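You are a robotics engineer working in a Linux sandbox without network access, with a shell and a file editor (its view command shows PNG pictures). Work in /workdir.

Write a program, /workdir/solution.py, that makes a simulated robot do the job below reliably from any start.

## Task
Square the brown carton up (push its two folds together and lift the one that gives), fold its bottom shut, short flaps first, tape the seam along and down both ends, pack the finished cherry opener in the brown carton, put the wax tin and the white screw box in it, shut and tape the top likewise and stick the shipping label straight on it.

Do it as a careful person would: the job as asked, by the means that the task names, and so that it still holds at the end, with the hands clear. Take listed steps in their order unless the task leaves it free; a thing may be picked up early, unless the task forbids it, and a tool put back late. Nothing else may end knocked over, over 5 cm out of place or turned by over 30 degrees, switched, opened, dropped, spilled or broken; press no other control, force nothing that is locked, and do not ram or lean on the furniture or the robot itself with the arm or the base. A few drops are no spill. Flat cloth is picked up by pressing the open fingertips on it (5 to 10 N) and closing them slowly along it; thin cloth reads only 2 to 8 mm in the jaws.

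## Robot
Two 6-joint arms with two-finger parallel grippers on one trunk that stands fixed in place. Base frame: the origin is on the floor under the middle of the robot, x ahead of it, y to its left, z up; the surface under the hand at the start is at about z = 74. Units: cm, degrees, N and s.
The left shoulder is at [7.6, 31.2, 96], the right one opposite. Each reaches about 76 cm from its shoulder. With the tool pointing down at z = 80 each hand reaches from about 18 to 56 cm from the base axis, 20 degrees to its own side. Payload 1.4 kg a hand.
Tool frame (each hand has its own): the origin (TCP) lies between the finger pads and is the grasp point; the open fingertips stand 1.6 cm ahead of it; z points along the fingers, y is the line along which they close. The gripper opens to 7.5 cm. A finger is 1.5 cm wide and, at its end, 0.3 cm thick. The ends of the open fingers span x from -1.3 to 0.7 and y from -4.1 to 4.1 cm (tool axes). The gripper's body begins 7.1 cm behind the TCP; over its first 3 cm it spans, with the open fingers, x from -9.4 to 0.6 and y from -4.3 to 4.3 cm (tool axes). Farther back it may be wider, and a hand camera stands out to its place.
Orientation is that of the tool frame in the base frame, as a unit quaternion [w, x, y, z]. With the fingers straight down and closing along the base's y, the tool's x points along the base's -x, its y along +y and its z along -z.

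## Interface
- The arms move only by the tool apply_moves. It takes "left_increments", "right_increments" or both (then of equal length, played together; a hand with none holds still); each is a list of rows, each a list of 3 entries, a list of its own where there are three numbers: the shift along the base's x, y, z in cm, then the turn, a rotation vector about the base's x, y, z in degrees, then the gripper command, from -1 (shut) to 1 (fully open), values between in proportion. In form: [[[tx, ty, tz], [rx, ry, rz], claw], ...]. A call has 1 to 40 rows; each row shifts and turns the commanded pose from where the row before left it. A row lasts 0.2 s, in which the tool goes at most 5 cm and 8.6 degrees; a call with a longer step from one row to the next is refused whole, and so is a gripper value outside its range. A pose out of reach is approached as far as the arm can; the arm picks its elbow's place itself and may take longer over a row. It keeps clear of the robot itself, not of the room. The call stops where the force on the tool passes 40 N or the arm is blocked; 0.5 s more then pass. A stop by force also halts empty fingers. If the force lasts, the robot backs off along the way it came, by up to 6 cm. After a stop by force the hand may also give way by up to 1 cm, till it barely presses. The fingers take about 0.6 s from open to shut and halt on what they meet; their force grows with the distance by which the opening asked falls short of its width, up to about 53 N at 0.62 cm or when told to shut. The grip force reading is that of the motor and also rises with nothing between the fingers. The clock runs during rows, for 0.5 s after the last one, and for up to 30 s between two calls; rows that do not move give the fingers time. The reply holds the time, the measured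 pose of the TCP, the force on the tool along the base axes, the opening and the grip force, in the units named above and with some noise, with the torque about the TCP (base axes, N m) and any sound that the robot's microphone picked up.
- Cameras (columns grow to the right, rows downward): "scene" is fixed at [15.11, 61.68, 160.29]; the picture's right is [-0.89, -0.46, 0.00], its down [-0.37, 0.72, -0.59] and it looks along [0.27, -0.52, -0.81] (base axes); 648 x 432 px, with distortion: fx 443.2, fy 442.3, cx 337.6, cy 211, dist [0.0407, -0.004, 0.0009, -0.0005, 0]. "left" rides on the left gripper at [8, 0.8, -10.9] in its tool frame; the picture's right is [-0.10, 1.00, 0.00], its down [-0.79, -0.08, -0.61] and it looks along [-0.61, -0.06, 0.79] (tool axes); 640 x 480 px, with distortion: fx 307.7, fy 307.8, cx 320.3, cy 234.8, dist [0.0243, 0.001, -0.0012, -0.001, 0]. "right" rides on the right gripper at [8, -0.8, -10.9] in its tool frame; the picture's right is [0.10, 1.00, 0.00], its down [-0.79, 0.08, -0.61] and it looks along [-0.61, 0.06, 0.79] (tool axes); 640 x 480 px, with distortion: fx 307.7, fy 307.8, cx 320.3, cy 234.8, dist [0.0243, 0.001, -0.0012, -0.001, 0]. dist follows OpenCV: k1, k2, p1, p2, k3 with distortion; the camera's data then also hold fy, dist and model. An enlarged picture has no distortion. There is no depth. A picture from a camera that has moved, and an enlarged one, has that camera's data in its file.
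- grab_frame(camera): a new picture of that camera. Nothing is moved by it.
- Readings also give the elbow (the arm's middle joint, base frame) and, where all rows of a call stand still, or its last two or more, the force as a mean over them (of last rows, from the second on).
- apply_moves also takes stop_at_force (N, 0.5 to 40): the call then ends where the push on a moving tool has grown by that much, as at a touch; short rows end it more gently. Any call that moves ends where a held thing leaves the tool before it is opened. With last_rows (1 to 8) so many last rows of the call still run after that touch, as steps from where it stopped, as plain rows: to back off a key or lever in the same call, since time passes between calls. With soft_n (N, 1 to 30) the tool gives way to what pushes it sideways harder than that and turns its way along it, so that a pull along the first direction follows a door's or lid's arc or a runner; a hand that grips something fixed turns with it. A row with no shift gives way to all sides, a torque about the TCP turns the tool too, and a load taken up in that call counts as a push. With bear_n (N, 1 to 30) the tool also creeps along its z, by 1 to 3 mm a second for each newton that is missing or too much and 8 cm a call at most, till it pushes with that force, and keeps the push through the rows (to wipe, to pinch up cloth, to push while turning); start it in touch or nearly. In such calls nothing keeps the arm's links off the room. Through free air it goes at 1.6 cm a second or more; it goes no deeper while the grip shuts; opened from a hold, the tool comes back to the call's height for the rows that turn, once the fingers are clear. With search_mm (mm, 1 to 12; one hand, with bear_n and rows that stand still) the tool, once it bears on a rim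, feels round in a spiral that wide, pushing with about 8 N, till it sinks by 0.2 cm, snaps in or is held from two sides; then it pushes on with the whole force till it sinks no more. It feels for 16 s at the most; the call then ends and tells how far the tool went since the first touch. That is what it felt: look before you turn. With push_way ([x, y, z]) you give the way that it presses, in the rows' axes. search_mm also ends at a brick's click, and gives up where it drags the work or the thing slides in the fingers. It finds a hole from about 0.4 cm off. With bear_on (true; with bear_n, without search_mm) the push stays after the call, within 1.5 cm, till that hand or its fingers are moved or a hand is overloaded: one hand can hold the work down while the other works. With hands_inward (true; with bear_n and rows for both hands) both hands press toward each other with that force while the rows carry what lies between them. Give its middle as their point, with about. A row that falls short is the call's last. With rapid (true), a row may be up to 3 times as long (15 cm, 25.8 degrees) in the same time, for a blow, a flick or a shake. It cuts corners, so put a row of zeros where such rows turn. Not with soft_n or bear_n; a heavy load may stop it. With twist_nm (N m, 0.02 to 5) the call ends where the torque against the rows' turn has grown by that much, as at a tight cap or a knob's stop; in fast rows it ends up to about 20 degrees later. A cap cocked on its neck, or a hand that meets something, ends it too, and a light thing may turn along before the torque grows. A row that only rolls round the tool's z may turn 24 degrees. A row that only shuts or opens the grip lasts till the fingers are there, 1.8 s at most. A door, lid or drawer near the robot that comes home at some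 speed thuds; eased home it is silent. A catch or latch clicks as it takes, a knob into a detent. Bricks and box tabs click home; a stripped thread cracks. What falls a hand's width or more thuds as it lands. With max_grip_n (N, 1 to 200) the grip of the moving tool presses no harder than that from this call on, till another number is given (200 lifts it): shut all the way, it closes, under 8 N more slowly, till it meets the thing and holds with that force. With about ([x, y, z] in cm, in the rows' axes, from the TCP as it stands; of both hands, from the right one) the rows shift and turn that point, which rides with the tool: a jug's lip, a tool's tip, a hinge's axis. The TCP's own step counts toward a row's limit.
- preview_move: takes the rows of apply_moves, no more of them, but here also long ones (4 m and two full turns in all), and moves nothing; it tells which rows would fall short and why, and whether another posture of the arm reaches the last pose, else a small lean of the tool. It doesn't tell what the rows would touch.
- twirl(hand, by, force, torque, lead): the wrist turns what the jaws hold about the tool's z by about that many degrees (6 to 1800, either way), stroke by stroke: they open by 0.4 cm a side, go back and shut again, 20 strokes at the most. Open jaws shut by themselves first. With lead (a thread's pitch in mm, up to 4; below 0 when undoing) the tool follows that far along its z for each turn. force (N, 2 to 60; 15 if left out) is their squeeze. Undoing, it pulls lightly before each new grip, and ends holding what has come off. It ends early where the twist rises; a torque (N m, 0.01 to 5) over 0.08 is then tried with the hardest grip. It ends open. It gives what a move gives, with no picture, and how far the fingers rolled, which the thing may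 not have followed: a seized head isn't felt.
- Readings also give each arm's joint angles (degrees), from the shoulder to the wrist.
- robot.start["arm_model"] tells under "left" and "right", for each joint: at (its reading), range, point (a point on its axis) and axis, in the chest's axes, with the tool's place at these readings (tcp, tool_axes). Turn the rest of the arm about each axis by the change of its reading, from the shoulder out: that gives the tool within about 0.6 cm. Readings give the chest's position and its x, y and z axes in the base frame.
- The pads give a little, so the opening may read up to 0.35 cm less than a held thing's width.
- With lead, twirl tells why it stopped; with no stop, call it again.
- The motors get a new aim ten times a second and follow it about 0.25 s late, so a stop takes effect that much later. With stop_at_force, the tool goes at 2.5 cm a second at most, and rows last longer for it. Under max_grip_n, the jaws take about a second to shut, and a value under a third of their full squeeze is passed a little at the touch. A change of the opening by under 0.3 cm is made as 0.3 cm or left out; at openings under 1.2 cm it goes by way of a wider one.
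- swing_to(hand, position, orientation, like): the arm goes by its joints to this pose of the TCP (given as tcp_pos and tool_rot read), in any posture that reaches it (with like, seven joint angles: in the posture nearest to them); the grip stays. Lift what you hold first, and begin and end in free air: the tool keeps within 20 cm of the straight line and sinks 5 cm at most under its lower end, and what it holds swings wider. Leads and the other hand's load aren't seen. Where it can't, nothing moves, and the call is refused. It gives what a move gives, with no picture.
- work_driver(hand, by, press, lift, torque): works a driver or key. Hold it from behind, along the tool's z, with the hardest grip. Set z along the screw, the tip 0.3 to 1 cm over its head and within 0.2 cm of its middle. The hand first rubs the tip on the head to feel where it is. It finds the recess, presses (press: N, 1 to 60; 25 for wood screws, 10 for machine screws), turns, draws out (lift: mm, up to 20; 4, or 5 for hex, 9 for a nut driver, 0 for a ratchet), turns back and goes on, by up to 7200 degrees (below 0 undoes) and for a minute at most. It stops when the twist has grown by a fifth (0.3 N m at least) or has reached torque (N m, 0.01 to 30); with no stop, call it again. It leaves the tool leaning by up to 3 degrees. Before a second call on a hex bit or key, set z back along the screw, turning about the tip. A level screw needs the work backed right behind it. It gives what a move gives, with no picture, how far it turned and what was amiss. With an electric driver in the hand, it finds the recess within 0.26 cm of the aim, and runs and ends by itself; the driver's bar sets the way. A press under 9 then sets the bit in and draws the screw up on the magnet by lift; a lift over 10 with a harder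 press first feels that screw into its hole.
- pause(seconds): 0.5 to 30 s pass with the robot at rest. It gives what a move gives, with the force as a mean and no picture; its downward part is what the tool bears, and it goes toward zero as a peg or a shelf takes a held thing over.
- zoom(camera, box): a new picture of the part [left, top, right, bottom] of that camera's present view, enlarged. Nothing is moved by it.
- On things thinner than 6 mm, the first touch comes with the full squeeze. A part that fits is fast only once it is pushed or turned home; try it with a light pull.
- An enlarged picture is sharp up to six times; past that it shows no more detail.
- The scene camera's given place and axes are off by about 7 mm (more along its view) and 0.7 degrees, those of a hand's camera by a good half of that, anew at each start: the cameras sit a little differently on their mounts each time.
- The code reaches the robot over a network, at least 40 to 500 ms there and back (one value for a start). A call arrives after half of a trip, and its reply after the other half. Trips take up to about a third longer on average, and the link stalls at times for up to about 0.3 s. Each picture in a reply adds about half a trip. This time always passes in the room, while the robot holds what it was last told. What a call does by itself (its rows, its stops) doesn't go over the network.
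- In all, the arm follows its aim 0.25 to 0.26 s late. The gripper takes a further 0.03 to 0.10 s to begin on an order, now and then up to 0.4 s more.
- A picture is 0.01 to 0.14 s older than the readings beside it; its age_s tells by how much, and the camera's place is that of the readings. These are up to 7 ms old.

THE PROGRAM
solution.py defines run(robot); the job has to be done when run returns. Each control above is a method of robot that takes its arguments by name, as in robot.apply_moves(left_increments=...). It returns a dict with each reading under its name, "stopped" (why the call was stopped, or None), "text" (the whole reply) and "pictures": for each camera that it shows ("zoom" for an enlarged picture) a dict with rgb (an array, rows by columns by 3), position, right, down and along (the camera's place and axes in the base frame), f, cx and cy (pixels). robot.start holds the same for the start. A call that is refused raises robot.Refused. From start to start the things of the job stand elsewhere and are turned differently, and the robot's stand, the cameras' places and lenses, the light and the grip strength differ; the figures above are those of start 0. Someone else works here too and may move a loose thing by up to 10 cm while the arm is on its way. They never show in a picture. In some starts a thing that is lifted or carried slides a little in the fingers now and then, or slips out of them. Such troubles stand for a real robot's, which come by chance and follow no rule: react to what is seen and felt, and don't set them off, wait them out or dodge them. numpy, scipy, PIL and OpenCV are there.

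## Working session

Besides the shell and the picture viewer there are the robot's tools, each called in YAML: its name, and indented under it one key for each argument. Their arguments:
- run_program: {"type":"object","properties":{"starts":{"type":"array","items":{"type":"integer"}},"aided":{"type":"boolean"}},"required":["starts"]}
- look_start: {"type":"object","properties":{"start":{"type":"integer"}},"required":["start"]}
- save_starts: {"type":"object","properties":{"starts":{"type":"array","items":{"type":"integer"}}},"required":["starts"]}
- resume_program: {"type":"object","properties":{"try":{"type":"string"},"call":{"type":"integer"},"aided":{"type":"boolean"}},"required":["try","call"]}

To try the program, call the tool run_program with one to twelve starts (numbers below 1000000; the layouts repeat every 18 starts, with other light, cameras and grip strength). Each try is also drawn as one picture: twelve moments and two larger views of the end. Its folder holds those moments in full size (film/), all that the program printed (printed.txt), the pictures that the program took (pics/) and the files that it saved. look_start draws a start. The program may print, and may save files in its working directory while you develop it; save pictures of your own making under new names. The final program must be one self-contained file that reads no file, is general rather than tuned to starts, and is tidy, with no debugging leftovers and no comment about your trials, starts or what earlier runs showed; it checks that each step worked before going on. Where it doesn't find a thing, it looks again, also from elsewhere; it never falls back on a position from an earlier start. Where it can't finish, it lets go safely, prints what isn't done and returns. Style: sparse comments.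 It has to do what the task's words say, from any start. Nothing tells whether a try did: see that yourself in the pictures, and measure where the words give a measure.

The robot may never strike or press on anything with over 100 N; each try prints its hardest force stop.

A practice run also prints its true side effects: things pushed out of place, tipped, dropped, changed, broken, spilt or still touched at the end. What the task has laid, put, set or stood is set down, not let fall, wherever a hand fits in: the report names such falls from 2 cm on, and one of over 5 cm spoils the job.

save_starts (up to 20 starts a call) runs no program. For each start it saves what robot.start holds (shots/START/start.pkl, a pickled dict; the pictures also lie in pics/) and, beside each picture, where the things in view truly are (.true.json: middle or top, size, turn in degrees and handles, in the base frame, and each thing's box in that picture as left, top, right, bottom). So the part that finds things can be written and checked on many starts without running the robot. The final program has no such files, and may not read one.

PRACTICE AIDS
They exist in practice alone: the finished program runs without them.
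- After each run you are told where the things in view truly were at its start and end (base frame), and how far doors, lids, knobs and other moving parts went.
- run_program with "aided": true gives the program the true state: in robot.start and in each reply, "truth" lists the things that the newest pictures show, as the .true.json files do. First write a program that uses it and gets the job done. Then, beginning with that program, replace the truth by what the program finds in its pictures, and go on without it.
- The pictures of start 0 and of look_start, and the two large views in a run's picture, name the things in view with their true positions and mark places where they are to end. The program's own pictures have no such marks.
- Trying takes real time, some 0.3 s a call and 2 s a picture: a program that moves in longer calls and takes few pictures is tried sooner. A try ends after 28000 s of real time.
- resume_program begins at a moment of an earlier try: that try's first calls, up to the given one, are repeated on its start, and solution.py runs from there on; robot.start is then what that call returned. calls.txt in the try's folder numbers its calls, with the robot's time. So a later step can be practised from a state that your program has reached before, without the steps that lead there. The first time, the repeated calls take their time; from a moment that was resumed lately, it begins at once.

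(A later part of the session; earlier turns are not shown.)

```bash
cd /workdir && cat src/30_vision.py src/75_tape.py
```

```text
# ---------------------------------------------------------------- pictures

def hand_solids(opening):
    finger = np.array([(0.7, 0, 1.6), (-1.3, 0, 1.6), (-1.3, 0.4, 1.6), (0.7, 0.4, 1.6), (0.8, 0, -7.1),
                       (-9.4, 0, -7.1), (0.8, 2.8, -6.5), (0.8, 2.6, -4.5), (-4, 3, -5)]) + (0, opening / 2, 0)
    return [block((-9.5, 1.5), (-5.75, 5.75), (-14.7, -6.9))] + [Solid(HERE, finger * (1, s, 1), None) for s in (1, -1)]


class View:
    """An undistorted picture with the pose of its camera."""

    def __init__(self, picture, cast=(0, 0)):
        self.f, self.mid, self.cast = picture["f"], vec(picture["cx"], picture["cy"]), cast
        ideal = np.array([[self.f, 0, self.mid[0]], [0, self.f, self.mid[1]], [0, 0, 1]])
        lens = ideal.copy()
        lens[1, 1] = picture.get("fy", self.f)
        height, width = picture["rgb"].shape[:2]
        u, v = cv2.initUndistortRectifyMap(lens, np.array(picture.get("dist", [0.0] * 5)), None, ideal, (width, height), cv2.CV_32F)
        rgb = cv2.remap(np.ascontiguousarray(picture["rgb"]), u, v, cv2.INTER_LINEAR, borderMode=cv2.BORDER_REPLICATE)
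        self.rgb = cv2.GaussianBlur(rgb, (0, 0), 0.8)
        self.size = vec(width, height)
        self.hidden = self.rim = (u < 0) | (v < 0) | (u > width - 1) | (v > height - 1)
        ahead = unit(vec(*picture["along"]))
        down = unit(np.cross(ahead, picture["right"]))
        self.pose = at(*picture["position"])
        self.pose[:3, :3] = vec(np.cross(down, ahead), down, ahead)

    def tones(self):
        """Log ratios of red to green and of green to blue, and brightness."""
        r, g, b = cv2.split(np.log(self.rgb + np.float32(6)))
        return r - g - np.float32(self.cast[0]), g - b - np.float32(self.cast[1]), np.exp(np.maximum(np.maximum(r, g), b)) - 6

    def project(self, points):
        d = (points - pos(self.pose)) @ self.pose[:3, :3]
        return self.mid + self.f * d[..., :2] / np.maximum(d[..., 2:], 1e-3)

    def ray(self, uv):
        xy = (uv - self.mid) / self.f
        return along(self.pose, vec(xy[..., 0], xy[..., 1], 1))

    def paint(self, solids, grow=0):
        mask = np.zeros(self.rim.shape, np.uint8)
        for solid in solids:
            points = corners([solid])
            depth = (points - pos(self.pose)) @ self.pose[:3, 2] - 1
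            ahead, behind = points[depth > 0], points[depth <= 0]
            if len(ahead):
                share = depth[depth > 0][:, None] / (depth[depth > 0][:, None] - depth[depth <= 0])
                cuts = ahead[:, None] + (behind - ahead[:, None]) * share[..., None]
                uv = self.project(np.vstack([ahead, cuts.reshape(-1, 3)]))
                cv2.fillConvexPoly(mask, cv2.convexHull(np.round(uv * 8).astype(np.int32)), 1, shift=3)
        return (cv2.dilate(mask, np.ones((2 * grow + 1,) * 2, np.uint8)) if grow else mask) > 0

    def paint_balls(self, centres, radii):
        mask = np.zeros(self.rim.shape, np.uint8)
        depths = (centres - pos(self.pose)) @ self.pose[:3, 2]
        for uv, radius, depth in zip(self.project(centres), radii, depths):
            if depth > radius:
                cv2.circle(mask, (int(uv[0]), int(uv[1])), int(self.f * radius / depth) + 4, 1, -1)
        return mask > 0


def sample(image, uv, outside=0.0):
    places = np.clip(uv, -9, 9999).astype(np.float32).reshape(-1, uv.shape[-2], 2)
    got = cv2.remap(np.asarray(image, np.float32), places, None, cv2.INTER_LINEAR, borderValue=outside)
    return got.reshape(uv.shape[:-1] + image.shape[2:])


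def shown(views, colour, points):
    """For each point, how well the views that see it agree with a colour, and how many do see it."""
    total, count = 0, 0
    for view in views:
        uv = view.project(points)
        seen = sample(view.hidden, uv, 1.0) == 0
        total, count = total + seen * sample(colour(*view.tones()), uv), count + seen
    return total / np.maximum(count, 1), count


def outline(view, solids, pitch=6):
    """Points on the solids' common silhouette, as corner pairs and shares between them, with outward normals."""
    points = corners(solids)
    firsts = np.cumsum([0] + [len(s.corners) for s in solids])
    edges = np.vstack([s.edges + k for s, k in zip(solids, firsts)])
    span = norm(np.diff(view.project(points)[edges], axis=1)[:, 0], axis=1)
    count = np.clip(np.round(span / pitch), span > 2.5, 80).astype(int)
    pairs = np.repeat(edges, count, axis=0)
    share = np.concatenate([(np.arange(n) + 0.5) / max(n, 1) for n in count])[:, None]
    a, b = points[pairs[:, 0]], points[pairs[:, 1]]
    marks = a + (b - a) * share
    uv = view.project(marks)
    normal = unit((view.project(marks + (b - a) * 1e-3) - uv)[:, ::-1] * (1, -1))
    if not len(uv):
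        return pairs, share, normal
    one, other = sample(view.paint(solids), np.array([uv + 1.5 * normal, uv - 1.5 * normal]))
    keep = (np.abs(one - other) > 0.7) & ((marks - pos(view.pose)) @ view.pose[:3, 2] > 3)
    keep &= np.all((uv > 6) & (uv < view.size - 7), axis=1)
    return pairs[keep], share[keep], (normal * np.sign(other - one)[:, None])[keep]


def find_edges(view, score, uv, normal, reach):
    """How far along each normal the thing ends in the picture, whether it does, and whether that could be seen."""
    steps = np.arange(-reach - 4, reach + 5)
    lines = uv[:, None] + normal[:, None] * steps[:, None]
    inside, hidden = sample(score, lines) / 255, sample(view.hidden, lines, 1.0) > 0
    k = np.arange(4, len(steps) - 4)
    drop = (inside[:, k - 2] + inside[:, k - 3] - inside[:, k + 2] - inside[:, k + 3]) / 2
    drop[hidden[:, k - 4] | hidden[:, k] | hidden[:, k + 4]] = 0
    change = norm(np.gradient(sample(view.rgb, lines), axis=1), axis=2)
    sharp = change[:, k] / (change[:, k] + 15)
    best = np.argmax((drop > 0.4) * (drop + sharp) * (1 - 0.35 * np.abs(steps[k]) / reach), axis=1)
    rows = np.arange(len(uv))
    near = k[best][:, None] + np.arange(-2, 3)
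    weight = change[rows[:, None], near] ** 2 + 1e-6
    return (steps[near] * weight).sum(1) / weight.sum(1), drop[rows, best] > 0.4, ~hidden[:, reach:reach + 9].any(1)


def fit(views, model, guess, spread, reaches=(24, 14, 8, 4, 3), start=None):
    """Fit a model's silhouettes to pictures; model(x) gives solids by their colour and may move the cameras.

    Returns the parameters and the share of the visible outline that matches."""
    guess, spread = np.array(guess, float), np.array(spread, float)
    x = np.array(guess if start is None else start, float)
    free = np.flatnonzero(spread)
    scores = [(view, colour, (255 * colour(*view.tones())).astype(np.uint8)) for view in views for colour in model(x)]

    def seen(x):
        points = {colour: corners(solids) for colour, solids in model(x).items()}
        return [view.project(points[colour][pairs[:, 0]] * (1 - share) + points[colour][pairs[:, 1]] * share)
                for (view, colour, _), (pairs, share, _) in zip(scores, marks)]

    def across(x):
        return np.concatenate([(uv * mark[2]).sum(1) for uv, mark in zip(seen(x), marks)])

    for reach in reaches:
        parts = model(x)
        marks = [outline(view, parts[colour]) for view, colour, _ in scores]
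        found = [find_edges(view, score, uv, mark[2], reach)
                 for (view, _, score), uv, mark in zip(scores, seen(x), marks) if len(uv)]
        if not found:
            return x, 0.0
        gap, good, clear = (np.concatenate(part) for part in zip(*found))
        now = across(x)
        slope = np.column_stack([across(x + np.eye(len(x))[i] * spread[i] * 0.01) - now for i in free]) * 100
        step = np.zeros(len(free))
        for scale in (reach, reach / 2, reach / 4, reach / 4):
            weight = good / (1 + ((gap - slope @ step) / scale) ** 2) / (2 + reach / 2) ** 2
            step = np.linalg.solve(slope.T @ (slope * weight[:, None]) + np.eye(len(free)),
                                   slope.T @ (weight * gap) - (x - guess)[free] / spread[free])
        x[free] += step * spread[free]
    size = norm(np.ptp(corners(sum(model(x).values(), [])), axis=0))
    return x, np.sum(good & (np.abs(gap - slope @ step) < 0.7 * reach)) / max(clear.sum(), 2 * size)


def search(views, colour, solids, height, xs, ys, yaws, taken=(), count=3, cell=0.5):
    """The likeliest places (x, y, yaw) of a shape whose section at this height has a colour."""
    X, Y = np.meshgrid(np.arange(*xs, cell), np.arange(*ys, cell))
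    score, seen = shown(views, colour, vec(X, Y, height))
    for solid in taken:
        score[distance(vec(X, Y, np.c_[[0.5, 3]][..., None] + TABLE), solid).min(0) < 0.7] = 0
    plan = ((score - 0.4) * (seen > 0)).astype(np.float32)
    half = int(norm(corners(solids)[:, :2], axis=1).max() / cell) + 5
    matches = []
    for angle in yaws:
        shape = np.zeros((2 * half + 1,) * 2, np.float32)
        for solid in placed(rz(angle), solids):
            cv2.fillConvexPoly(shape, cv2.convexHull(np.round(corners([solid])[:, :2] / cell + half).astype(np.int32)), 1)
        ring = cv2.dilate(shape, np.ones((9, 9), np.uint8)) - cv2.dilate(shape, np.ones((3, 3), np.uint8))
        matches.append(cv2.filter2D(plan, -1, shape / shape.sum() - 0.7 * ring / ring.sum(), borderType=cv2.BORDER_CONSTANT))
    best, angles = np.max(matches, 0), np.argmax(matches, 0)
    places = []
    for _ in range(count):
        k = best.argmax()
        places.append(vec(X.flat[k], Y.flat[k], yaws[angles.flat[k]]))
        best[np.hypot(X - X.flat[k], Y - Y.flat[k]) < 4] = -9
    return places




# ---------------------------------------------------------------- taping

# The gun goes from the table to the right hand, to the left hand, and the other way round to the right hand again.
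ON_TABLE, LIFTED, FOR_LEFT, FOR_RIGHT = range(4)
GUN_GRIPS = {LIFTED: at(-22, HANDLE_Y, GUN_RISE - 0.6) @ ry(180), FOR_LEFT: at(-26.6, HANDLE_Y, GUN_RISE),
             FOR_RIGHT: at(-18.8, HANDLE_Y, GUN_RISE) @ rx(180)}

# Stations of one strip, up an end wall and along the seam: outward from the middle, and upward from the hinges.
STRIP = np.vstack([vec(LONG / 2 + BOARD, [-5.3, -3.1, -0.9]), vec([11.6, 8.9, 6.2, 3.5, 0.8, -2], BOARD / 2)])
ON_WALL, HELD_BY_TAPE = 3, 6
ROLLER_RADIUS, ROLLER_FORCE = 1.2, 5.5
HANGING = ry(90) @ at(z=-GUN_RISE)


class Tape(Hands):
    """Tapes a seam in two overlapping strips: each hand does its own end, while the other holds the flaps down."""

    def __init__(self, robot):
        super().__init__(robot)
        self.gun_grips, self.gun_home, self.bare = dict(GUN_GRIPS), None, {}

    @property
    def gun_stage(self):
        if self.right.load:
            return FOR_RIGHT if self.right.load.pose[0, 0] > 0 else LIFTED
        return FOR_LEFT if self.left.load else ON_TABLE

    def bring_gun(self, stage):
        x, y, z, swing, pitch = self.random.uniform((14, 0, 110, -8, -15), (30, 6, 124, 24, 95), (4000, 5)).T
        meetings = at(x, y, z) @ rz(swing) @ ry(pitch) @ rx(90) @ at(23, -HANDLE_Y, -GUN_RISE)
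        while self.gun_stage != stage:
            then = self.gun_stage + np.sign(stage - self.gun_stage)
            if self.gun_stage == ON_TABLE:
                ahead, up, tilt = grid((0, 0.5, 1, 1.5, 2), (0, 0.5, 1), (0, 4, 8, 12))
                self.gun_grips[LIFTED] = self.pick(self.right, "gun", at(ahead, 0, up) @ GUN_GRIPS[LIFTED] @ ry(tilt),
                                                   np.abs(ahead - 0.5) / 20 + up / 3 + tilt / 60)
                self.gun_home = self.place["gun"] if self.gun_home is None else self.gun_home
            elif then == ON_TABLE:
                x, y = grid((0, 1, 2), (-1, 0, 1))
                self.put(self.right, at(x, y) @ self.gun_home, np.hypot(x, y) / 5)
            else:
                self.hand_over(self.arms[self.gun_stage != FOR_LEFT], self.gun_grips[then], meetings)

    def see_tape(self):
        """Note which stations of the two strips are no more orange than the card beside them."""
        ends = [self.look(arm, apply(self.mouth, vec([-7, 7, 0, 0], arm.side * vec(15, 15, 15, -3), [0, 0, -7, 0])), (24, 36),
                          vec(-0.1, arm.side, 0.9), 25, ("carton",)) for arm in self.arms]
        views = self.see_carton((slice(4, 8, 2), 53), (FLAPS, 90), glances=ends)
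        for arm, end in zip(self.arms, ends):
            points = apply(self.mouth, vec(np.c_[[-1, 1, -5, 5]], arm.side * STRIP[:, 0], np.maximum(STRIP[:, 1], -4.8)))
            votes = 0
            for view in views:
                tone, seen = shown([view], lambda red, yellow, bright: red + yellow, points)
                seen[:, :ON_WALL] *= view is end
                votes += (seen[:2] * seen[2:] * np.clip(tone[:2] - tone[2:] - 0.12, -0.12, 0.3)).sum(0)
            self.bare[arm.name] = (votes < 0) | (self.state[4:8:2].min() < 75)

    def make_room_to_tape(self):
        spots = np.c_[self.state[:3], grid(np.arange(31, 43), np.arange(-4, 7, 2), (0, 5))]
        moved = on_table(spots) @ inv(on_table(self.state))
        merit = np.minimum(self.gap(apply(moved, edge_points(self.room["carton"]))) / 2, 1)
        for arm, stage in zip(self.arms, (FOR_LEFT, FOR_RIGHT)):
            way = self.gun_poses(arm, 0, *STRIP.T, np.arange(len(STRIP)) < ON_WALL, 1) @ GUN_GRIPS[stage]
            way = np.concatenate([way, at(z=11) @ way[-1:], at(z=-3) @ way[::3]])
            merit = np.minimum(merit, self.rate(arm, moved[:, None] @ way, skip=("arms", "carton")).min(1))
        k = np.argmax(merit - norm(spots.T - (*WORK_SPOT, 0), axis=1) / 50)
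        if merit[0] < min(merit[k] - 0.2, 0.6):
            self.carry(spots[:, k], self.turns)

    def tape_seam(self):
        if self.gun_stage == ON_TABLE:
            self.see_tape()
            self.make_room_to_tape()
        for arm, stage in zip(self.arms, (FOR_LEFT, FOR_RIGHT)):
            if self.bare[arm.name][:-1].any():
                self.bring_gun(stage)
                self.lay_strip(arm)
        self.bring_gun(ON_TABLE)
        self.see_tape()
        if any(bare[:-1].any() for bare in self.bare.values()):
            raise Trouble("the seam is not taped all along")

    def gun_poses(self, arm, aside, out, up, on_wall, gap):
        """The gun with its roller over points of the carton; on_wall is 1 on the end wall and 0 on top."""
        spots = vec(aside, out, up) + vec(0, on_wall, np.logical_not(on_wall)) * (vec(gap) + ROLLER_RADIUS)
        tilt = np.where(on_wall, -4, 10 - 3 * np.asarray(gap))
        return self.mouth @ at(spots[..., 0]) @ rz(90 - 90 * arm.side) @ at(0, *spots.T[1:]) @ rx(tilt) @ HANGING

    def roller_way(self, arm, aside, out, up, on_wall, gap=0, force=0, drag=0):
        push = along(self.mouth, -vec(0, arm.side * np.maximum(on_wall, drag), np.logical_not(on_wall)) * vec(force))
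        return arm.way(self.gun_poses(arm, aside, out, up, on_wall, gap) @ inv(arm.load.pose), push, apply(arm.load.pose, GUN_RISE * EZ))

    def holder_poses(self, arm, out, up):
        return self.mouth @ at(0, arm.side * np.asarray(out), up) @ lean(arm, 90, 38)

    def rips(self, *ways):
        """Follow ways with the roller; whether tape was heard to come off the roll."""
        self.heard = ""
        for way in ways:
            self.move(way, step=0.7)
        return "rip" in self.heard

    def lay_strip(self, arm):
        holder, bare = self.other(arm), self.bare[arm.name]
        self.travel(arm, self.gun_poses(arm, 0, 18, 4, 1, 0) @ inv(arm.load.pose))
        self.see_carton()
        roll = corners(placed(arm.pose @ arm.load.pose, [ROLL]))
        self.see_load(arm, [self.look(holder, roll, (22, 36), vec(x * arm.side, holder.side, 0.3), 20, ("carton",)) for x in (0.15, 0.7)])
        self.travel(holder, self.holder_poses(holder, 4, 8), 6.2)
        self.settle(holder)
        self.move(holder.way(self.holder_poses(holder, 4, [4, 2, 0.3]), np.outer([1, 8, 16], -EZ)), step=0.8)

        aside = 0
        self.move(self.roller_way(arm, aside, STRIP[0, 0], [3, STRIP[0, 1]], 1, 1.5))
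        self.settle(arm)
        for k, station in enumerate(STRIP):
            on_wall = int(k < ON_WALL)
            first = station if k == 0 else vec(14, station[1]) if k == ON_WALL else STRIP[k - 1]
            if k == ON_WALL:
                self.move(self.roller_way(arm, aside, [STRIP[0, 0]] * 2 + [14], [-0.5, 2.4, 0], [1, 1, 0], [0, 0.2, 1.2]), step=0.7)
                self.settle(arm)
            if k == HELD_BY_TAPE:
                self.move(holder.way(self.holder_poses(holder, [4, 19], [4, 5])))
                self.note_carton(FLAPS, 90)
            land = [self.roller_way(arm, aside, *first, on_wall, 0, [0, ROLLER_FORCE])] * (k in (0, ON_WALL))
            if not self.rips(*land, self.roller_way(arm, aside, *station, on_wall, 0, ROLLER_FORCE, 0.1)) and bare[k]:
                aside = self.seek_seam(arm, aside, first, station, on_wall)
            bare[k] = False
        self.bare[holder.name][-2:] = False
        self.move(self.roller_way(arm, aside, *STRIP[-1], 0, [0, 11]), step=1.2)
        holder.idle = True

    def seek_seam(self, arm, aside, first, last, on_wall):
        """Roll a stretch again, farther and farther to each side, till the tape takes."""
        stretch = np.array([last, last, first, first, first, last]).T
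        for offset in aside + vec(1, -1, 2, -2) * (-1 if aside > 0 else 1):
            if self.rips(self.roller_way(arm, offset, *stretch, on_wall, vec(0, 1, 1, 0, 0, 0), vec(0, 0, 0, 0, 1, 1) * (ROLLER_FORCE + 1))):
                return offset
        return aside
```

```bash
cd /workdir && cat src/60_carton.py
```

```text
# ---------------------------------------------------------------- the carton

WORK_SPOT = vec(37, 0)
RISE = {1: HIGH / 2 + FLAP, 0: LYING, -1: HIGH / 2 + BOARD}  # by quarter turns: bottom up, lying, upright
SHEAR, FLAPS = 3, slice(4, 8)
# A long flap's angle, and the push inward and downward that it takes there.
CREASE = np.array([(0, 10, 20, 30, 45, 60, 75, 90), (1, 4, 6.5, 8, 8, 6, 3, 0), (0, 0.7, 2.3, 4.5, 5.5, 5.5, 6, 9)])
FORK = 2.0  # with one fingertip on the table, this opening sets the other level with the raised fold


def lean(arm, pitch, inward, camera=1):
    """A hand set by its fingertips, leaning in from its own side, the camera outside (1) or inside (-1)."""
    return ry(pitch) @ rz(-arm.side * inward) @ ry(90) @ rz(90 * arm.side * camera) @ BY_TIP


def lower_fold(shear, x):
    return at(x, (LONG + WIDE * sincos(shear)[1]) / 2)


def edge_points(solids):
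    ends = np.vstack([corners([solid])[solid.edges] for solid in solids])
    points = np.linspace(ends[:, 0], ends[:, 1], 7).reshape(-1, 3)
    return points[np.unique(np.round(points / 1.5), axis=0, return_index=True)[1]]


class Carton(Eyes):
    """Shapes and turns the carton. Its state: x, y, yaw, shear, and the four flaps of the end in work."""

    def __init__(self, robot):
        super().__init__(robot)
        self.state, self.turns, self.sealed = None, 0, False

    def look_round(self):
        self.state = np.r_[self.survey(), FLAT, np.zeros(4)]

    def shape(self, shear, flaps):
        return carton_solids(shear, *(([90] * 4, flaps) if self.sealed else (flaps, [0] * 4)))

    def standing(self, state, turns):
        return placed(on_table(state) @ at(z=RISE[turns]) @ ry(90 * turns), self.shape(state[SHEAR], state[FLAPS]))

    def note_carton(self, part=slice(0), value=0):
        self.state[part] = value
        self.room["carton"] = self.standing(self.state, self.turns)

    @property
    def mouth(self):
        """The middle of the upper end, at the long flaps' hinges."""
        return on_table(self.state) @ at(z=RISE[self.turns] + HIGH / 2)

    def long_flap(self, side):
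        return 5 + side * self.turns

    def fit_carton(self, views, state, turns, reaches=(36, 24, 14, 8, 5, 4)):
        spread = np.r_[3, 3, 8, 1 if self.sealed else 3 if turns else 15, np.where(state[FLAPS] > 80, 1, 15 if turns else 3)]
        return fit(views, lambda x: {brown: self.standing(x, turns)}, state, spread, reaches)

    def see_carton(self, *doubts, glances=()):
        """Measure the carton and return the views; doubts are other states, as (part, value), that it may be in."""
        states = [self.state] + [self.state.copy() for _ in doubts]
        for state, (part, value) in zip(states[1:], doubts):
            state[part] = value
        shifts = sorted(vec(*grid([0, -8, 8], [0, -8, 8])), key=norm)
        for span in ((32, 46), (40, 55)):
            points = corners(self.room["carton"])
            views = [self.look(arm, points, span, vec(-0.3, 0.6 * arm.side, 0.9), 40, ("carton",)) for arm in self.arms if not arm.load]
            best = 0, self.state, self.turns
            for shift in shifts:
                for turns in sorted(RISE, key=lambda k: k != self.turns):
                    for state in states if best[0] < 0.7 else []:
                        state, match = self.fit_carton([*views, *glances], np.r_[state[:2] + shift, state[2:]], turns)
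                        best = max(best, (match - 0.1 * (turns != self.turns), state, turns), key=lambda b: b[0])
            if best[0] > 0.55:
                _, self.state, self.turns = best
                self.note_carton()
                return [*views, *glances]
        raise Trouble("the carton was not found")

    def confirm_carton(self):
        """A last glance from where the hands hover."""
        state, match = self.fit_carton([self.snap(arm) for arm in self.arms if not arm.load], self.state, self.turns, (30, 16, 10, 7))
        if match < 0.4 or norm((state[:2] - self.state[:2]) * (1, 0.5)) > 1.4:
            raise Trouble("the carton is not where it was")

    def gap(self, points):
        """The least gap between each stack of points and what stands on or over the table."""
        solids = [PLATFORM] + [s for name, parts in self.room.items() if name not in ("carton", "top") for s in parts]
        return np.min([distance(points, solid).min(-1) for solid in solids], 0)

    def fold_pose(self, arm, frame, shear, gap=0, fork=FORK):
        """The left fingertips on the lower fold, which is the frame's origin; the right ones on the fold that rises."""
        if arm is self.left:
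            slant = np.interp(shear, (20, 95, 120), (22, 35, 58))
            return frame @ at(0, 0.3 + gap, 0.15 + 0.7 * ramp(shear, 25, 50)) @ rx(-slant) @ DOWN @ BY_TIP
        s, c = sincos(shear)
        fold = frame @ at(0, -LONG - WIDE * c - gap, BOARD + WIDE * s - (0 if fork else 0.7))
        return fold @ rx(np.interp(shear, (12, 110), (21, 50)) if fork else 5) @ DOWN @ BY_TIP @ at(y=-fork / 2 - 0.3)

    def rate_folds(self, frames, shears, fork=FORK):
        return np.min([self.rate(arm, self.fold_pose(arm, frames[:, None], vec(*shears), 0.9, fork), 1.5,
                                 skip=("carton", "arms", "top"), width=width) for arm, width in zip(self.arms, (0, fork))], (0, 2))

    def along_folds(self, shears, fork):
        """Where along the folds the hands have most room."""
        xs = np.linspace(-5, 5, 11)
        return xs[np.argmax(self.rate_folds(on_table(self.state) @ lower_fold(shears[0], xs), shears, fork) - np.abs(xs) / 40)]

    def pinch(self, frames, shear, force, press=0, gap=0):
        s, c = sincos(shear)
        push = unit(vec(0, LONG + WIDE * c, -WIDE * s)) * vec(force)
        self.move(self.left.way(self.fold_pose(self.left, frames, shear, gap), vec(0, -push[..., 1], -press)),
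                  self.right.way(self.fold_pose(self.right, frames, shear, gap, self.right.width), push), step=0.8)

    def take_folds(self, shear, fork, x):
        """Set the fingertips against both folds; returns the lower fold's frame."""
        frame = on_table(self.state) @ lower_fold(shear, x)
        for arm, width in zip(self.arms, (0, fork)):
            self.travel(arm, at(z=7) @ self.fold_pose(arm, frame, shear, 0.9, fork), width)
        self.confirm_carton()
        self.pinch(frame, shear, 0, 1.5, 0.9)
        if max((arm.pose - arm.goal)[2, 3] for arm in self.arms) > 0.9:
            raise Trouble("a fingertip came down on something")
        self.pinch(frame @ at(y=0.9), shear, vec(0, 7), 1)
        return frame @ at(y=0.9)

    def leave_folds(self, frame, shear, x):
        self.note_carton(slice(4), (*pos(frame @ inv(lower_fold(shear, x)))[:2], yaw(frame), shear))
        self.move(*[arm.way(at(0, arm.side, [1, 3]) @ arm.goal) for arm in self.arms])

    def square_up(self):
        doubts = (SHEAR, FLAT), (SHEAR, 30), (SHEAR, 60), (SHEAR, 88)
        self.see_carton(*doubts)
        if self.state[SHEAR] < 7:
            self.slide_flat()
        if self.state[SHEAR] < 81:
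            self.bend_walls(FLAT if self.state[SHEAR] < 7 else self.state[SHEAR])
            self.see_carton(*doubts)
        if self.state[SHEAR] < 81:
            raise Trouble("the carton is not square")

    def slide_flat(self):
        """Bring the flat carton to where there is room to raise it."""
        x = self.along_folds([FLAT], 0)
        spots = on_table(np.c_[self.state[:3], grid(np.arange(29, 44), self.state[1] + np.arange(-10, 11), np.arange(-8, 9, 4))])
        sweep = edge_points(placed(at(z=LYING), carton_solids(FLAT)) + placed(at(0, WIDE / 2, LYING), carton_solids()))
        merit = np.min([np.max([self.rate_folds(spots @ lower_fold(FLAT, u), (FLAT, 30, 60)) for u in (-5, 0, 2.5, 5)], 0),
                        self.rate_folds(spots @ lower_fold(FLAT, x), [FLAT], 0) + 0.3, self.gap(apply(spots, sweep)) / 2], 0)
        k = np.argmax(merit - (norm(pos(spots)[:, :2] - (WORK_SPOT[0], self.state[1]), axis=1) + np.abs(yaw(spots))) / 50)
        if merit[0] < merit[k] - 0.2:
            first, last = self.take_folds(FLAT, 0, x), spots[k] @ lower_fold(FLAT, x)
            self.pinch(at(z=[0.7, 0.7, 0, 0]) @ [first, last, last, last], FLAT, vec(7, 7, 7, 0))
            self.leave_folds(last, FLAT, x)
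            self.see_carton((SHEAR, 30))

    def bend_walls(self, shear):
        """Push the two folds together, lift the one that gives, and bend the walls past square, since they spring back."""
        x = self.along_folds((shear, 30, 60), FORK)
        frame = self.take_folds(shear, FORK, x)
        squeeze = (10, 20, 35, 60, 130), (20, 14, 9, 7, 5)
        angles = np.linspace(shear, max(shear, 45), 14)
        self.pinch(frame, angles, np.interp(angles, *squeeze), 2 * ramp(angles, 35, 15))
        if norm(pos(self.left.pose - self.right.pose)) > norm(pos(self.left.goal - self.right.goal)) + 2.2:
            self.pinch(frame, angles[::-1], 6)
            raise Trouble("the folds did not give")

        shifts = np.arange(-14.0, 1)
        merit = np.minimum(self.rate_folds(at(y=shifts) @ frame, [130]), self.rate_folds(at(0, shifts, 3) @ frame, [86]))
        shift = shifts[np.argmax(merit - np.abs(frame[1, 3] - LONG / 2 + shifts - WORK_SPOT[1]) / 25)]
        angles = np.linspace(angles[-1], 127, 20)
        frames = at(y=shift * ramp(angles, angles[0], 108)) @ frame
        self.pinch(frames, angles, np.interp(angles, *squeeze))
        self.pause(7)
        self.pinch(frames[-1], vec(116, 106, 96, 86), vec(4, 3, 2, 0))
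        self.leave_folds(frames[-1], 88, x)

    def best_spot(self, near, turns):
        """The nearest spot that leaves room round the square carton."""
        shifts = vec(*grid(np.arange(-8, 3, 0.5), np.arange(-4, 5)), 0)
        points = edge_points(self.standing(np.r_[near[:2], 0, 90, self.state[FLAPS]], turns))
        merit = np.minimum(self.gap(points + shifts[:, None]), 3) - 0.1 * norm(shifts, axis=1)
        return vec(*near[:2], 0) + shifts[merit.argmax()]

    def centre_carton(self, within=2.5):
        self.slide_carton(self.best_spot(WORK_SPOT, self.turns), within)

    def slide_carton(self, spot, within):
        if norm(spot[:2] - self.state[:2]) > within or abs(self.state[2]) > 2.5 * within:
            self.carry(spot, self.turns)

    def turning_spots(self, near, turns):
        """Where the next quarter turn is best begun and ended."""
        best = (-9,)
        for spot in [near] + sorted(vec(*grid([34, 37, 40], [-6, -3, 0, 3])), key=lambda p: norm(p - WORK_SPOT)):
            if best[0] < 0.55:
                ends = self.best_spot(spot, self.turns), self.best_spot(spot, turns)
                best = max(best, (self.plan_carry(*ends, turns)[0], ends), key=lambda b: b[0])
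        return best[1]

    def turn_carton(self, turns):
        self.see_carton()
        while self.turns != turns:
            wanted = self.turns + np.sign(turns - self.turns)
            start, end = self.turning_spots(self.state, wanted)
            if self.plan_carry(self.state[:3], end, wanted)[0] < 0.4:
                self.slide_carton(start, 1)
            self.carry(end, wanted)
            if self.turns != wanted:
                raise Trouble("the carton did not turn over")

    def turn_upright(self):
        self.sealed = True
        self.note_carton(FLAPS, 0)
        self.turn_carton(-1)

    def plan_carry(self, start, end, turns):
        """How well both open hands can take the carton from spot to spot with at most a quarter turn, and their ways."""
        turning = turns - self.turns
        shares = vec(0, 0, 0.25, 0.5, 0.75, 1, 1)
        tilts, points = ry(90 * (self.turns + turning * shares)), edge_points(self.shape(90, self.state[FLAPS]))
        lift = vec(0, 2, 2, 2, 2, 2, 0) * abs(turning)
        path = on_table((start + np.outer(shares, end - start)).T) @ at(z=lift - apply(tilts, points)[..., 2].min(1)) @ tilts
        shifts = np.arange(-6, 6.1, 0.5)[:, None]
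        gaps = np.minimum(self.gap(apply(at(shifts * (lift > 0)) @ path, points)), 2.5)
        shifts = shifts[(gaps - 0.1 * np.abs(shifts)).argmax(0), 0]
        path = at(shifts) @ path @ inv(tilts[3]) @ at(z=2.5 if turning else 1)

        path = path[[0, 0, 0, 1, 2, 3, 4, 5, 6, 6, 6]]
        apart, squeeze = np.r_[2, np.zeros(9), 2], np.r_[0, 0, np.ones(7), 0, 0]
        pitch, inward, camera = grid(np.arange(50, 101, 5), (50, 56, 63, 72), (-1, 1))
        rating, ways = gaps.max(0).min() / 1.5, []
        for arm in self.arms:
            options = path @ at(y=arm.side * (LONG / 2 + 0.6 + apart)) @ lean(arm, pitch, inward + 2 * camera, camera)[:, None]
            push = squeeze[:, None] * (0.7 * EZ - 8 * arm.side * path[:, :3, 1])
            own, k = self.best(arm, options, push=push, skip=("carton", "arms"), width=OPEN)
            rating, ways = min(rating, own), ways + [(arm, options[k], push)]
        return rating, ways

    def carry(self, spot, turns):
        rating, ways = self.plan_carry(self.state[:3], spot, turns)
        if rating < -0.3:
            raise Trouble("there is no room to take hold of the carton")
        for arm, poses, _ in ways:
            self.travel(arm, poses[0], OPEN)
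        self.confirm_carton()
        self.settle(*self.arms, within=0.3)
        self.move(*[arm.way(poses, push) for arm, poses, push in ways], step=1.0, spin=4)
        self.turns = turns
        self.note_carton(slice(3), spot)
        self.see_carton()

    def fold_short_flaps(self):
        """Both at once, and far past level, since they spring back."""
        self.see_carton((slice(5, 8, 2), 50), (slice(5, 8, 2), 90))
        self.centre_carton()
        angles = np.r_[-15:165:10, 166]
        s, c = sincos(angles)
        ways = []
        for arm in self.arms:
            tips = at(0, arm.side * (LONG / 2 - 6 * s + 0.5 * c), 6 * c + 0.5 * s - 0.3)
            ways.append(self.mouth @ tips @ lean(arm, 85, np.interp(angles, (0, 60, 100, 135, 180), (50, 40, 30, 15, -3))))
            self.travel(arm, ways[-1][0], 0)
        self.confirm_carton()
        self.move(*[arm.way(way, along(self.mouth, vec(0, -2 * arm.side * c, -2 * s))) for arm, way in zip(self.arms, ways)], step=1.3)
        self.pause(6)
        self.move(*[arm.way(way[angles > 30][::-1]) for arm, way in zip(self.arms, ways)])
        self.note_carton(slice(5, 8, 2), 92)
        self.move(*[arm.way(at(0, 4 * arm.side, 2) @ arm.goal) for arm in self.arms])
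        self.see_carton((5, 40), (7, 40), (slice(5, 8, 2), 40))
        if self.state[5:8:2].min() < 75:
            raise Trouble("a short flap stands up")

    def fold_long_flaps(self):
        doubts = [(slice(4, 8, 2), angles) for angles in ((5, 5), (5, 50), (50, 5), (28, 28))]
        self.see_carton(*doubts)
        for side in (1, -1):
            flap = self.long_flap(side)
            if self.state[flap] < 42:
                self.centre_carton()
                self.see_carton((flap, 5), (flap, 28), glances=[self.crease(side, max(self.state[flap], 0))])
            if self.state[flap] < 42:
                raise Trouble("a long flap stands up")

    def crease(self, side, resting):
        """Fold the near (-1) or far (1) long flap with one hand, while the other props the opposite wall."""
        arm, prop = self.arms[::-side]
        angles = np.linspace(resting, 90, 13)
        (s, c), radius = sincos(angles), np.interp(angles, (45, 90), (6.45, 5.2))
        inward, height = radius * s - 0.3 * c, radius * c + 0.3 * s
        tips = self.mouth @ at(side * (LYING - np.r_[inward[0] - 4, inward, 5.6]), 0, np.r_[height[0], height, 7])
        push, press = (np.interp(angles, CREASE[0], row) * ramp(angles, resting, 1.8 * resting + 1) for row in CREASE[1:])
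        overhang, slant = grid(np.arange(0, 41, 5), np.arange(25, 46, 5))
        options = tips @ lean(arm, 90 - side * overhang, slant)[:, None]
        way = options[self.choose(arm, options, (np.abs(overhang - 30) + np.abs(slant - 35)) / 60, skip=("carton", "arms"), width=0)]
        hold = self.prop_poses(prop, -side, *arm.balls(arm.solve(way[::2])[0], 0))

        self.travel(prop, hold[0], 0)
        self.travel(arm, way[0], 0)
        self.confirm_carton()
        self.settle(*self.arms, within=0.3)
        self.move(arm.way(way[1:-1], along(self.mouth, vec(-side * push, 0, -press))),
                  prop.way(hold[1], along(self.mouth, vec(side * push, 0, 0))), step=0.9)
        self.pause(10)
        self.move(arm.way(way[-1]), prop.way(hold[0]))
        self.note_carton(self.long_flap(side), 52)
        return self.snap(arm)

    def prop_poses(self, arm, side, centres, radii):
        """Before and on the near or far wall, clear of the balls that the other arm sweeps."""
        pitch, slant, roll = grid(np.arange(30, 111, 10), np.arange(15, 76, 10), np.arange(0, 181, 30))
        spots = self.mouth @ at(side * (LYING + vec(2.5, 0.5)), 0, -1.5)
        options = spots @ (lean(arm, pitch, slant) @ at(*TIP) @ rz(-arm.side * roll) @ BY_TIP)[:, None]
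        apart = ball_gap(*arm.balls(arm.solve(options[:, 1])[0], 0), centres.reshape(-1, 3), np.tile(radii, len(centres)))
        return options[self.choose(arm, options, np.maximum(2 - apart, 0), push=-8 * side * EX, skip=("arms",), width=0, touch=("carton",), room=1)]
```

```bash
cd /workdir; cat dev/mock.py dev/x.py dev/ed.py dev/probes.py
```

```text
exec(open('/workdir/dev/lib.py').read())
DEV.offline=True; say=lambda *a: None
class Mock:
    def __init__(s):
        s.P={n:links(k,vec(5+5*k,-25,95,55,0,0))[-1] for n,k in(('left',1),('right',-1))}; s.w={'left':7.5,'right':7.5}; s.rows=s.thick=0; s.job=None; s.start=s.rep(); s.worst=(9,)
    def rep(s):
        r=dict(stopped=None,text='',pictures={})
        for n,P in s.P.items():
            q=Rotation.from_matrix(P[:3,:3]).as_quat(); r[n+'_tool_rot']=[q[3],*q[:3]]; r[n+'_tcp_pos']=pos(P); r[n+'_opening']=s.w[n]
            r['pictures'][n]=dict(f=307,cx=4,cy=3,rgb=np.zeros((6,8,3),np.uint8),position=apply(P,vec(8,0,-10.9)),right=along(P,EY),along=along(P,vec(-.61,0,.79)))
        return r
    def apply_moves(s,**k):
        for a in s.job.arms:
            s.P[a.name]=a.goal; s.w[a.name]=max(a.width,HEFTS[a.load.name].width if a.load else s.thick)
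        s.rows+=max(len(v) for n,v in k.items() if 'incr' in n)+3; return dict(s.rep(),sent=[a.goal for a in s.job.arms],heard='rip')
    def pause(s,**k): return s.rep()
def world(k):
    T=layout(k); W={}
    def F(n): return on_table((*T[n]['centre'][:2],T[n]['yaw']))
    g=F('blue tape gun')
    W['table']=g@rz(-10)@at(11.1,36.85); W['gun']=g@at(14.1,-5.1)
    W['leaflet']=F('leaflet')@rz(90)@at(-9.65) if 'leaflet' in T else g@rz(-10)@at(23,36)
    W['opener']=F('finished cherry opener')@rz(180); W['tin']=F('wax tin'); W['label']=F('shipping label')@rz(90); W['box']=F('white screw box')
    c=T['brown carton']; return W,vec(*apply(on_table((*c['centre'][:2],c['yaw']+90)),-8.2*EY)[:2],c['yaw']+90)
LOG=[]
def mock(k):
    r=Mock(); j=r.job=DEV.job=Job(r); W,c=world(k)
    for n,P in W.items(): j.note(n,P)
    j.room['top']=[TABLE_TOP]; j.room['feeder']=placed(W['label'],[FEEDER]); j.state=np.r_[c,FLAT,0,0,0,0]; j.note_carton(); j.home=W['gun']
    return j
Job.snap=lambda s,a: None
Job.fit_carton=lambda s,v,state,turns,*a: (state.copy(),1)
Job.locate=lambda s,*a,**k: True
Job.see_load=lambda s,*a: None
def _grasp(s,arm,name,old=Job.grasp):
    s.robot.thick=HEFTS[name].width; old(s,arm,name); s.robot.thick=0
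Job.grasp=_grasp
def shown(v,c,p): return np.zeros(p.shape[:-1])+(np.arange(len(p))<2)[:,None],np.ones(p.shape[:-1])
@wrap(Job,'hand_over')
def _(go,s,g,*a):
    go(); t=s.other(g); r=s.rate(t,t.goal[None],skip=('arms',))[0]
    if r<WARN or os.environ.get('HO'): LOG.append(f'ho{r:.1f} {ints(t.q)}')
@wrap(Job,'carry')
def _(go,s,spot,turns):
    r,ways=s.plan_carry(s.state[:3],spot,turns)
    if r<WARN: LOG.append(f'carry{r:.1f}'+''.join(why(s,a,P,push=F,skip=('carton','arms'),width=OPEN) for a,P,F in ways))
    go()
def choose(s,arm,ways,cost=0,**how):
    r,k=s.best(arm,ways,cost,**how); name=sys._getframe(1).f_code.co_name
    if r<WARN: LOG.append(f'{name}:{arm.name[0]}{r:.1f}'+why(s,arm,ways[k],**how))
    return k
def why(s,arm,P,skip=(),room=2.5,push=0*EZ,point=TIP,**how):
    P=P.reshape(-1,4,4); q,m=arm.solve(P,push,point); c={n:s.clearance(arm,q,skip=[x for x in list(s.room)+['arms'] if x!=n],**how)/room for n in ['self']+list(s.room)+['arms'] if n not in skip}; c['joint']=m/12
    n=min(c,key=lambda n:c[n].min()); i=c[n].argmin(); return f'({n}@{i}'+(f' q{np.minimum(q[i]-JOINT_LOW,JOINT_HIGH-q[i]).argmin()+1}' if n=='joint' else '')+')'
Motion.choose=choose; WARN=.5
_move=Motion.move
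def move(s,*ways,**o):
    name=sys._getframe(1).f_code.co_name
    for a,P,F,p in ways:
        how=dict(skip=['carton','arms']+SKIP+(list(HEFTS) if name in('pick','grip','put') else []),touch=list(s.room),room=1.5,push=F,point=p); r=s.rate(a,P,**how).min()
        if r<WARN-.4: LOG.append(f'{name}>{a.name[0]}{r:.1f}'+why(s,a,P,**how))
    _move(s,*ways,**o)
Motion.move=move; SKIP=[]
def trial(f,ks=range(18)):
    for k in ks:
        j=mock(k); LOG.clear(); t=time.time()
        try: f(j)
        except Trouble as e: LOG.append(f'!! {e} '+'<'.join(x.name for x in traceback.extract_tb(e.__traceback__)[:1:-1]))
        print(k,' '.join(dict.fromkeys(map(str,LOG))),f'| {j.robot.rows*.2:.0f}s cpu{time.time()-t:.0f}',flush=True)
KS=[int(a) for a in sys.argv[1:]] or range(18)
once()
import glob
def F(k): return glob.glob(f'/workdir/src/{k}_*.py')[0] if isinstance(k,int) else '/workdir/dev/'+k
def sub(k,a,b,all=False):
    s=open(F(k)).read(); assert s.count(a)==1 or (all and a in s),(k,s.count(a),a); open(F(k),'w').write(s.replace(a,b))
def redef(k,name,text):
    """replace a def (method or function) by name"""
    import re
    s=open(F(k)).read(); m=re.search(r'^( *)def '+name+r'\(.*\n(?:(?:\1 +.*)?\n)*',s,re.M); assert m,name
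    old=m.group(0); tail=old[len(old.rstrip('\n')):]
    open(F(k),'w').write(s[:m.start()]+(text.strip('\n')+tail if text else '')+s[m.end():])
def tr(n):
    t=DEV.truth.get(n); return t if t and t.get('call',0)>=DEV.calls-4 else None
def true_carton(job):
    c=tr('brown carton')
    if not c: return None
    now=lambda n:(tr('brown carton '+n) or {}).get('now',np.nan)
    f=tr('brown carton front top flap'); g=tr('brown carton front bottom flap')
    ax=-vec(*f['axis']) if f else vec(*g['axis']) if g else None
    y=np.degrees(np.arctan2(-ax[0],ax[1])) if ax is not None else c['yaw']+90
    sh=np.nanmean([now('left wall'),now('right wall'),180-now('back wall')]) if any(tr('brown carton '+w+' wall') for w in('left','right','back')) else 90
    P=getattr(job,'G',HERE)@at(*c['centre'])@rz(y)@at(job.turns*8.38,-8.2*sincos(sh)[1])
    return np.r_[pos(P)[:2],yaw(P),sh,[now(f'{w} {"top" if job.sealed else "bottom"} flap') for w in('front','left','back','right')]],c['tilt'],c['centre'][2]
def wrap(cls,name):
    def deco(f):
        old=getattr(cls,name); setattr(cls,name,lambda s,*a,**k: f(lambda: old(s,*a,**k),s,*a,**k))
    return deco
def ints(a): return ' '.join('?' if x!=x else str(int(round(x))) for x in a)
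@wrap(Job,'look_round')
def _(go,s):
    go(); c=DEV.truth.get('brown carton')
    if c: s.G=on_table(s.state)@inv(on_table((*c['centre'][:2],c['yaw']+90))@at(y=-8.2))
    say('found',s.state[:3],*[f'{n[:3]} {thing_error(s,n)}' for n in s.place if n!='table'])
TRUE={'leaflet':('leaflet',rz(90)@at(-9.65)),'gun':('blue tape gun',at(14.1,-5.1)),'opener':('finished cherry opener',rz(180)),'tin':('wax tin',HERE),'label':('shipping label',rz(90)),'box':('white screw box',HERE)}
def thing_error(s,n):
    t=DEV.truth.get(TRUE[n][0])
    if not t or not hasattr(s,'G'): return ints((*pos(s.place[n])[:2],yaw(s.place[n])))
    e=inv(s.G@on_table((*t['centre'][:2],t['yaw']))@TRUE[n][1])@s.place[n]
    return f'{e[0,3]:.1f},{e[1,3]:.1f},{0 if n=="tin" else (yaw(e)+90)%180-90:.0f}'
DEV.fits=[]
@wrap(Job,'fit_carton')
def _(go,s,*a): r=go(); DEV.fits.append(r); return r
@wrap(Job,'see_carton')
def _(go,s,*a,**k):
    DEV.fits.clear(); was=s.state.copy()
    try: return go()
    finally:
        t=true_carton(s)
        if DEV.fits: say(f' #{DEV.calls} see k{s.turns}',s.state[:3],ints(s.state[3:]),'d',(s.state-was)[:3],f'm{max(f[1] for f in DEV.fits):.2f}/{len(DEV.fits)}',*(('| e',(s.state-t[0])[:3],ints(t[0][3:]),'tilt',t[1]) if t else ()))
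@wrap(Job,'confirm_carton')
def _(go,s):
    DEV.fits.clear()
    try: go()
    finally:
        for x,m in DEV.fits[-1:]:
            if m<.6 or norm((x-s.state)[:2])>.7: say(f' #{DEV.calls} confirm',(x-s.state)[:4],m)
def tracing(names,n=8,extra=None):
    old=Motion.send
    def send(s,commands,*lead,**o):
        if not any(f.name in names for f in traceback.extract_stack()) or sys._getframe(1).f_code.co_name=='travel': return old(s,commands,*lead,**o)
        for i in range(0,len(next(iter(commands.values()))),n):
            old(s,{a:P[i:i+n] for a,P in commands.items()},*lead,**o); s.robot.grab_frame(camera='scene'); t=true_carton(s)
            say(f'  #{DEV.calls}',*[x for a in commands for x in (a.name[0],apply(a.pose,a.point),ints(a.felt()))],'|',*((t[0][:3],ints(t[0][3:]),t[1]) if t else ()),extra(s) if extra else '')
    Motion.send=send
@wrap(Job,'back_off')
def _(go,s,e):
    say(f' #{DEV.calls} !!',e,'<'.join(x.name for x in traceback.extract_tb(e.__traceback__)[:0:-1] if x.name not in('_','<lambda>','take','send'))); go()
def true_gun(s,arm):
    """true roller centre and the error of the believed one, in the mouth frame"""
    g=tr('blue tape gun')
    if not g or not arm.load or arm.load.name!='gun': return ''
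    G=arm.pose@arm.load.pose; c=apply(s.G,vec(*g['centre'])); d=unit(c-apply(s.G,vec(*g['handles'][0])))
    R=turn(np.degrees(np.cross(along(G,unit(vec(9.34,1.7,0))),d)))@G
    t=apply(inv(s.mouth),c+along(R,vec(14.1,-5.1,0))); return f'roller {t} e {apply(inv(s.mouth)@G,GUN_RISE*EZ)-t}'
@wrap(Job,'see_load')
def _(go,s,arm,v):
    was=arm.load.pose; go(); d=arm.load.pose@inv(was); say(f' #{DEV.calls} load {arm.name[0]}',pos(d),rotvec(d),f'm{DEV.match:.2f}',true_gun(s,arm))
def fit(*a,old=fit,**k):
    r=old(*a,**k); DEV.match=r[1]; return r
DEV.rolls=False
@wrap(Job,'rips')
def _(go,s,*w):
    r=go(); a=w[0][0]; DEV.ripped+='R' if r else '.'
    if DEV.rolls: s.robot.grab_frame(camera='scene'); say(f'  #{DEV.calls}',r,'goal',apply(inv(s.mouth)@a.goal,a.point),true_gun(s,a),ints(a.felt()))
    return r
@wrap(Job,'lay_strip')
def _(go,s,a):
    DEV.ripped=''
    try: go()
    finally: say(f' #{DEV.calls} strip',a.name,DEV.ripped)
@wrap(Job,'see_tape')
def _(go,s): go(); say(f' #{DEV.calls} tape',*[''.join('_' if b else 'T' for b in v) for v in s.bare.values()])
@wrap(Job,'locate')
def _(go,s,n,v,*a):
    r=go()
    if len(v)<5: say(f' #{DEV.calls} locate',n,r and thing_error(s,n))
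    return r
def once(n=0):
    left=[n]
    @wrap(Job,'back_off')
    def _(go,s,e):
        go(); left[0]-=1
        if left[0]<0: raise SystemExit
```

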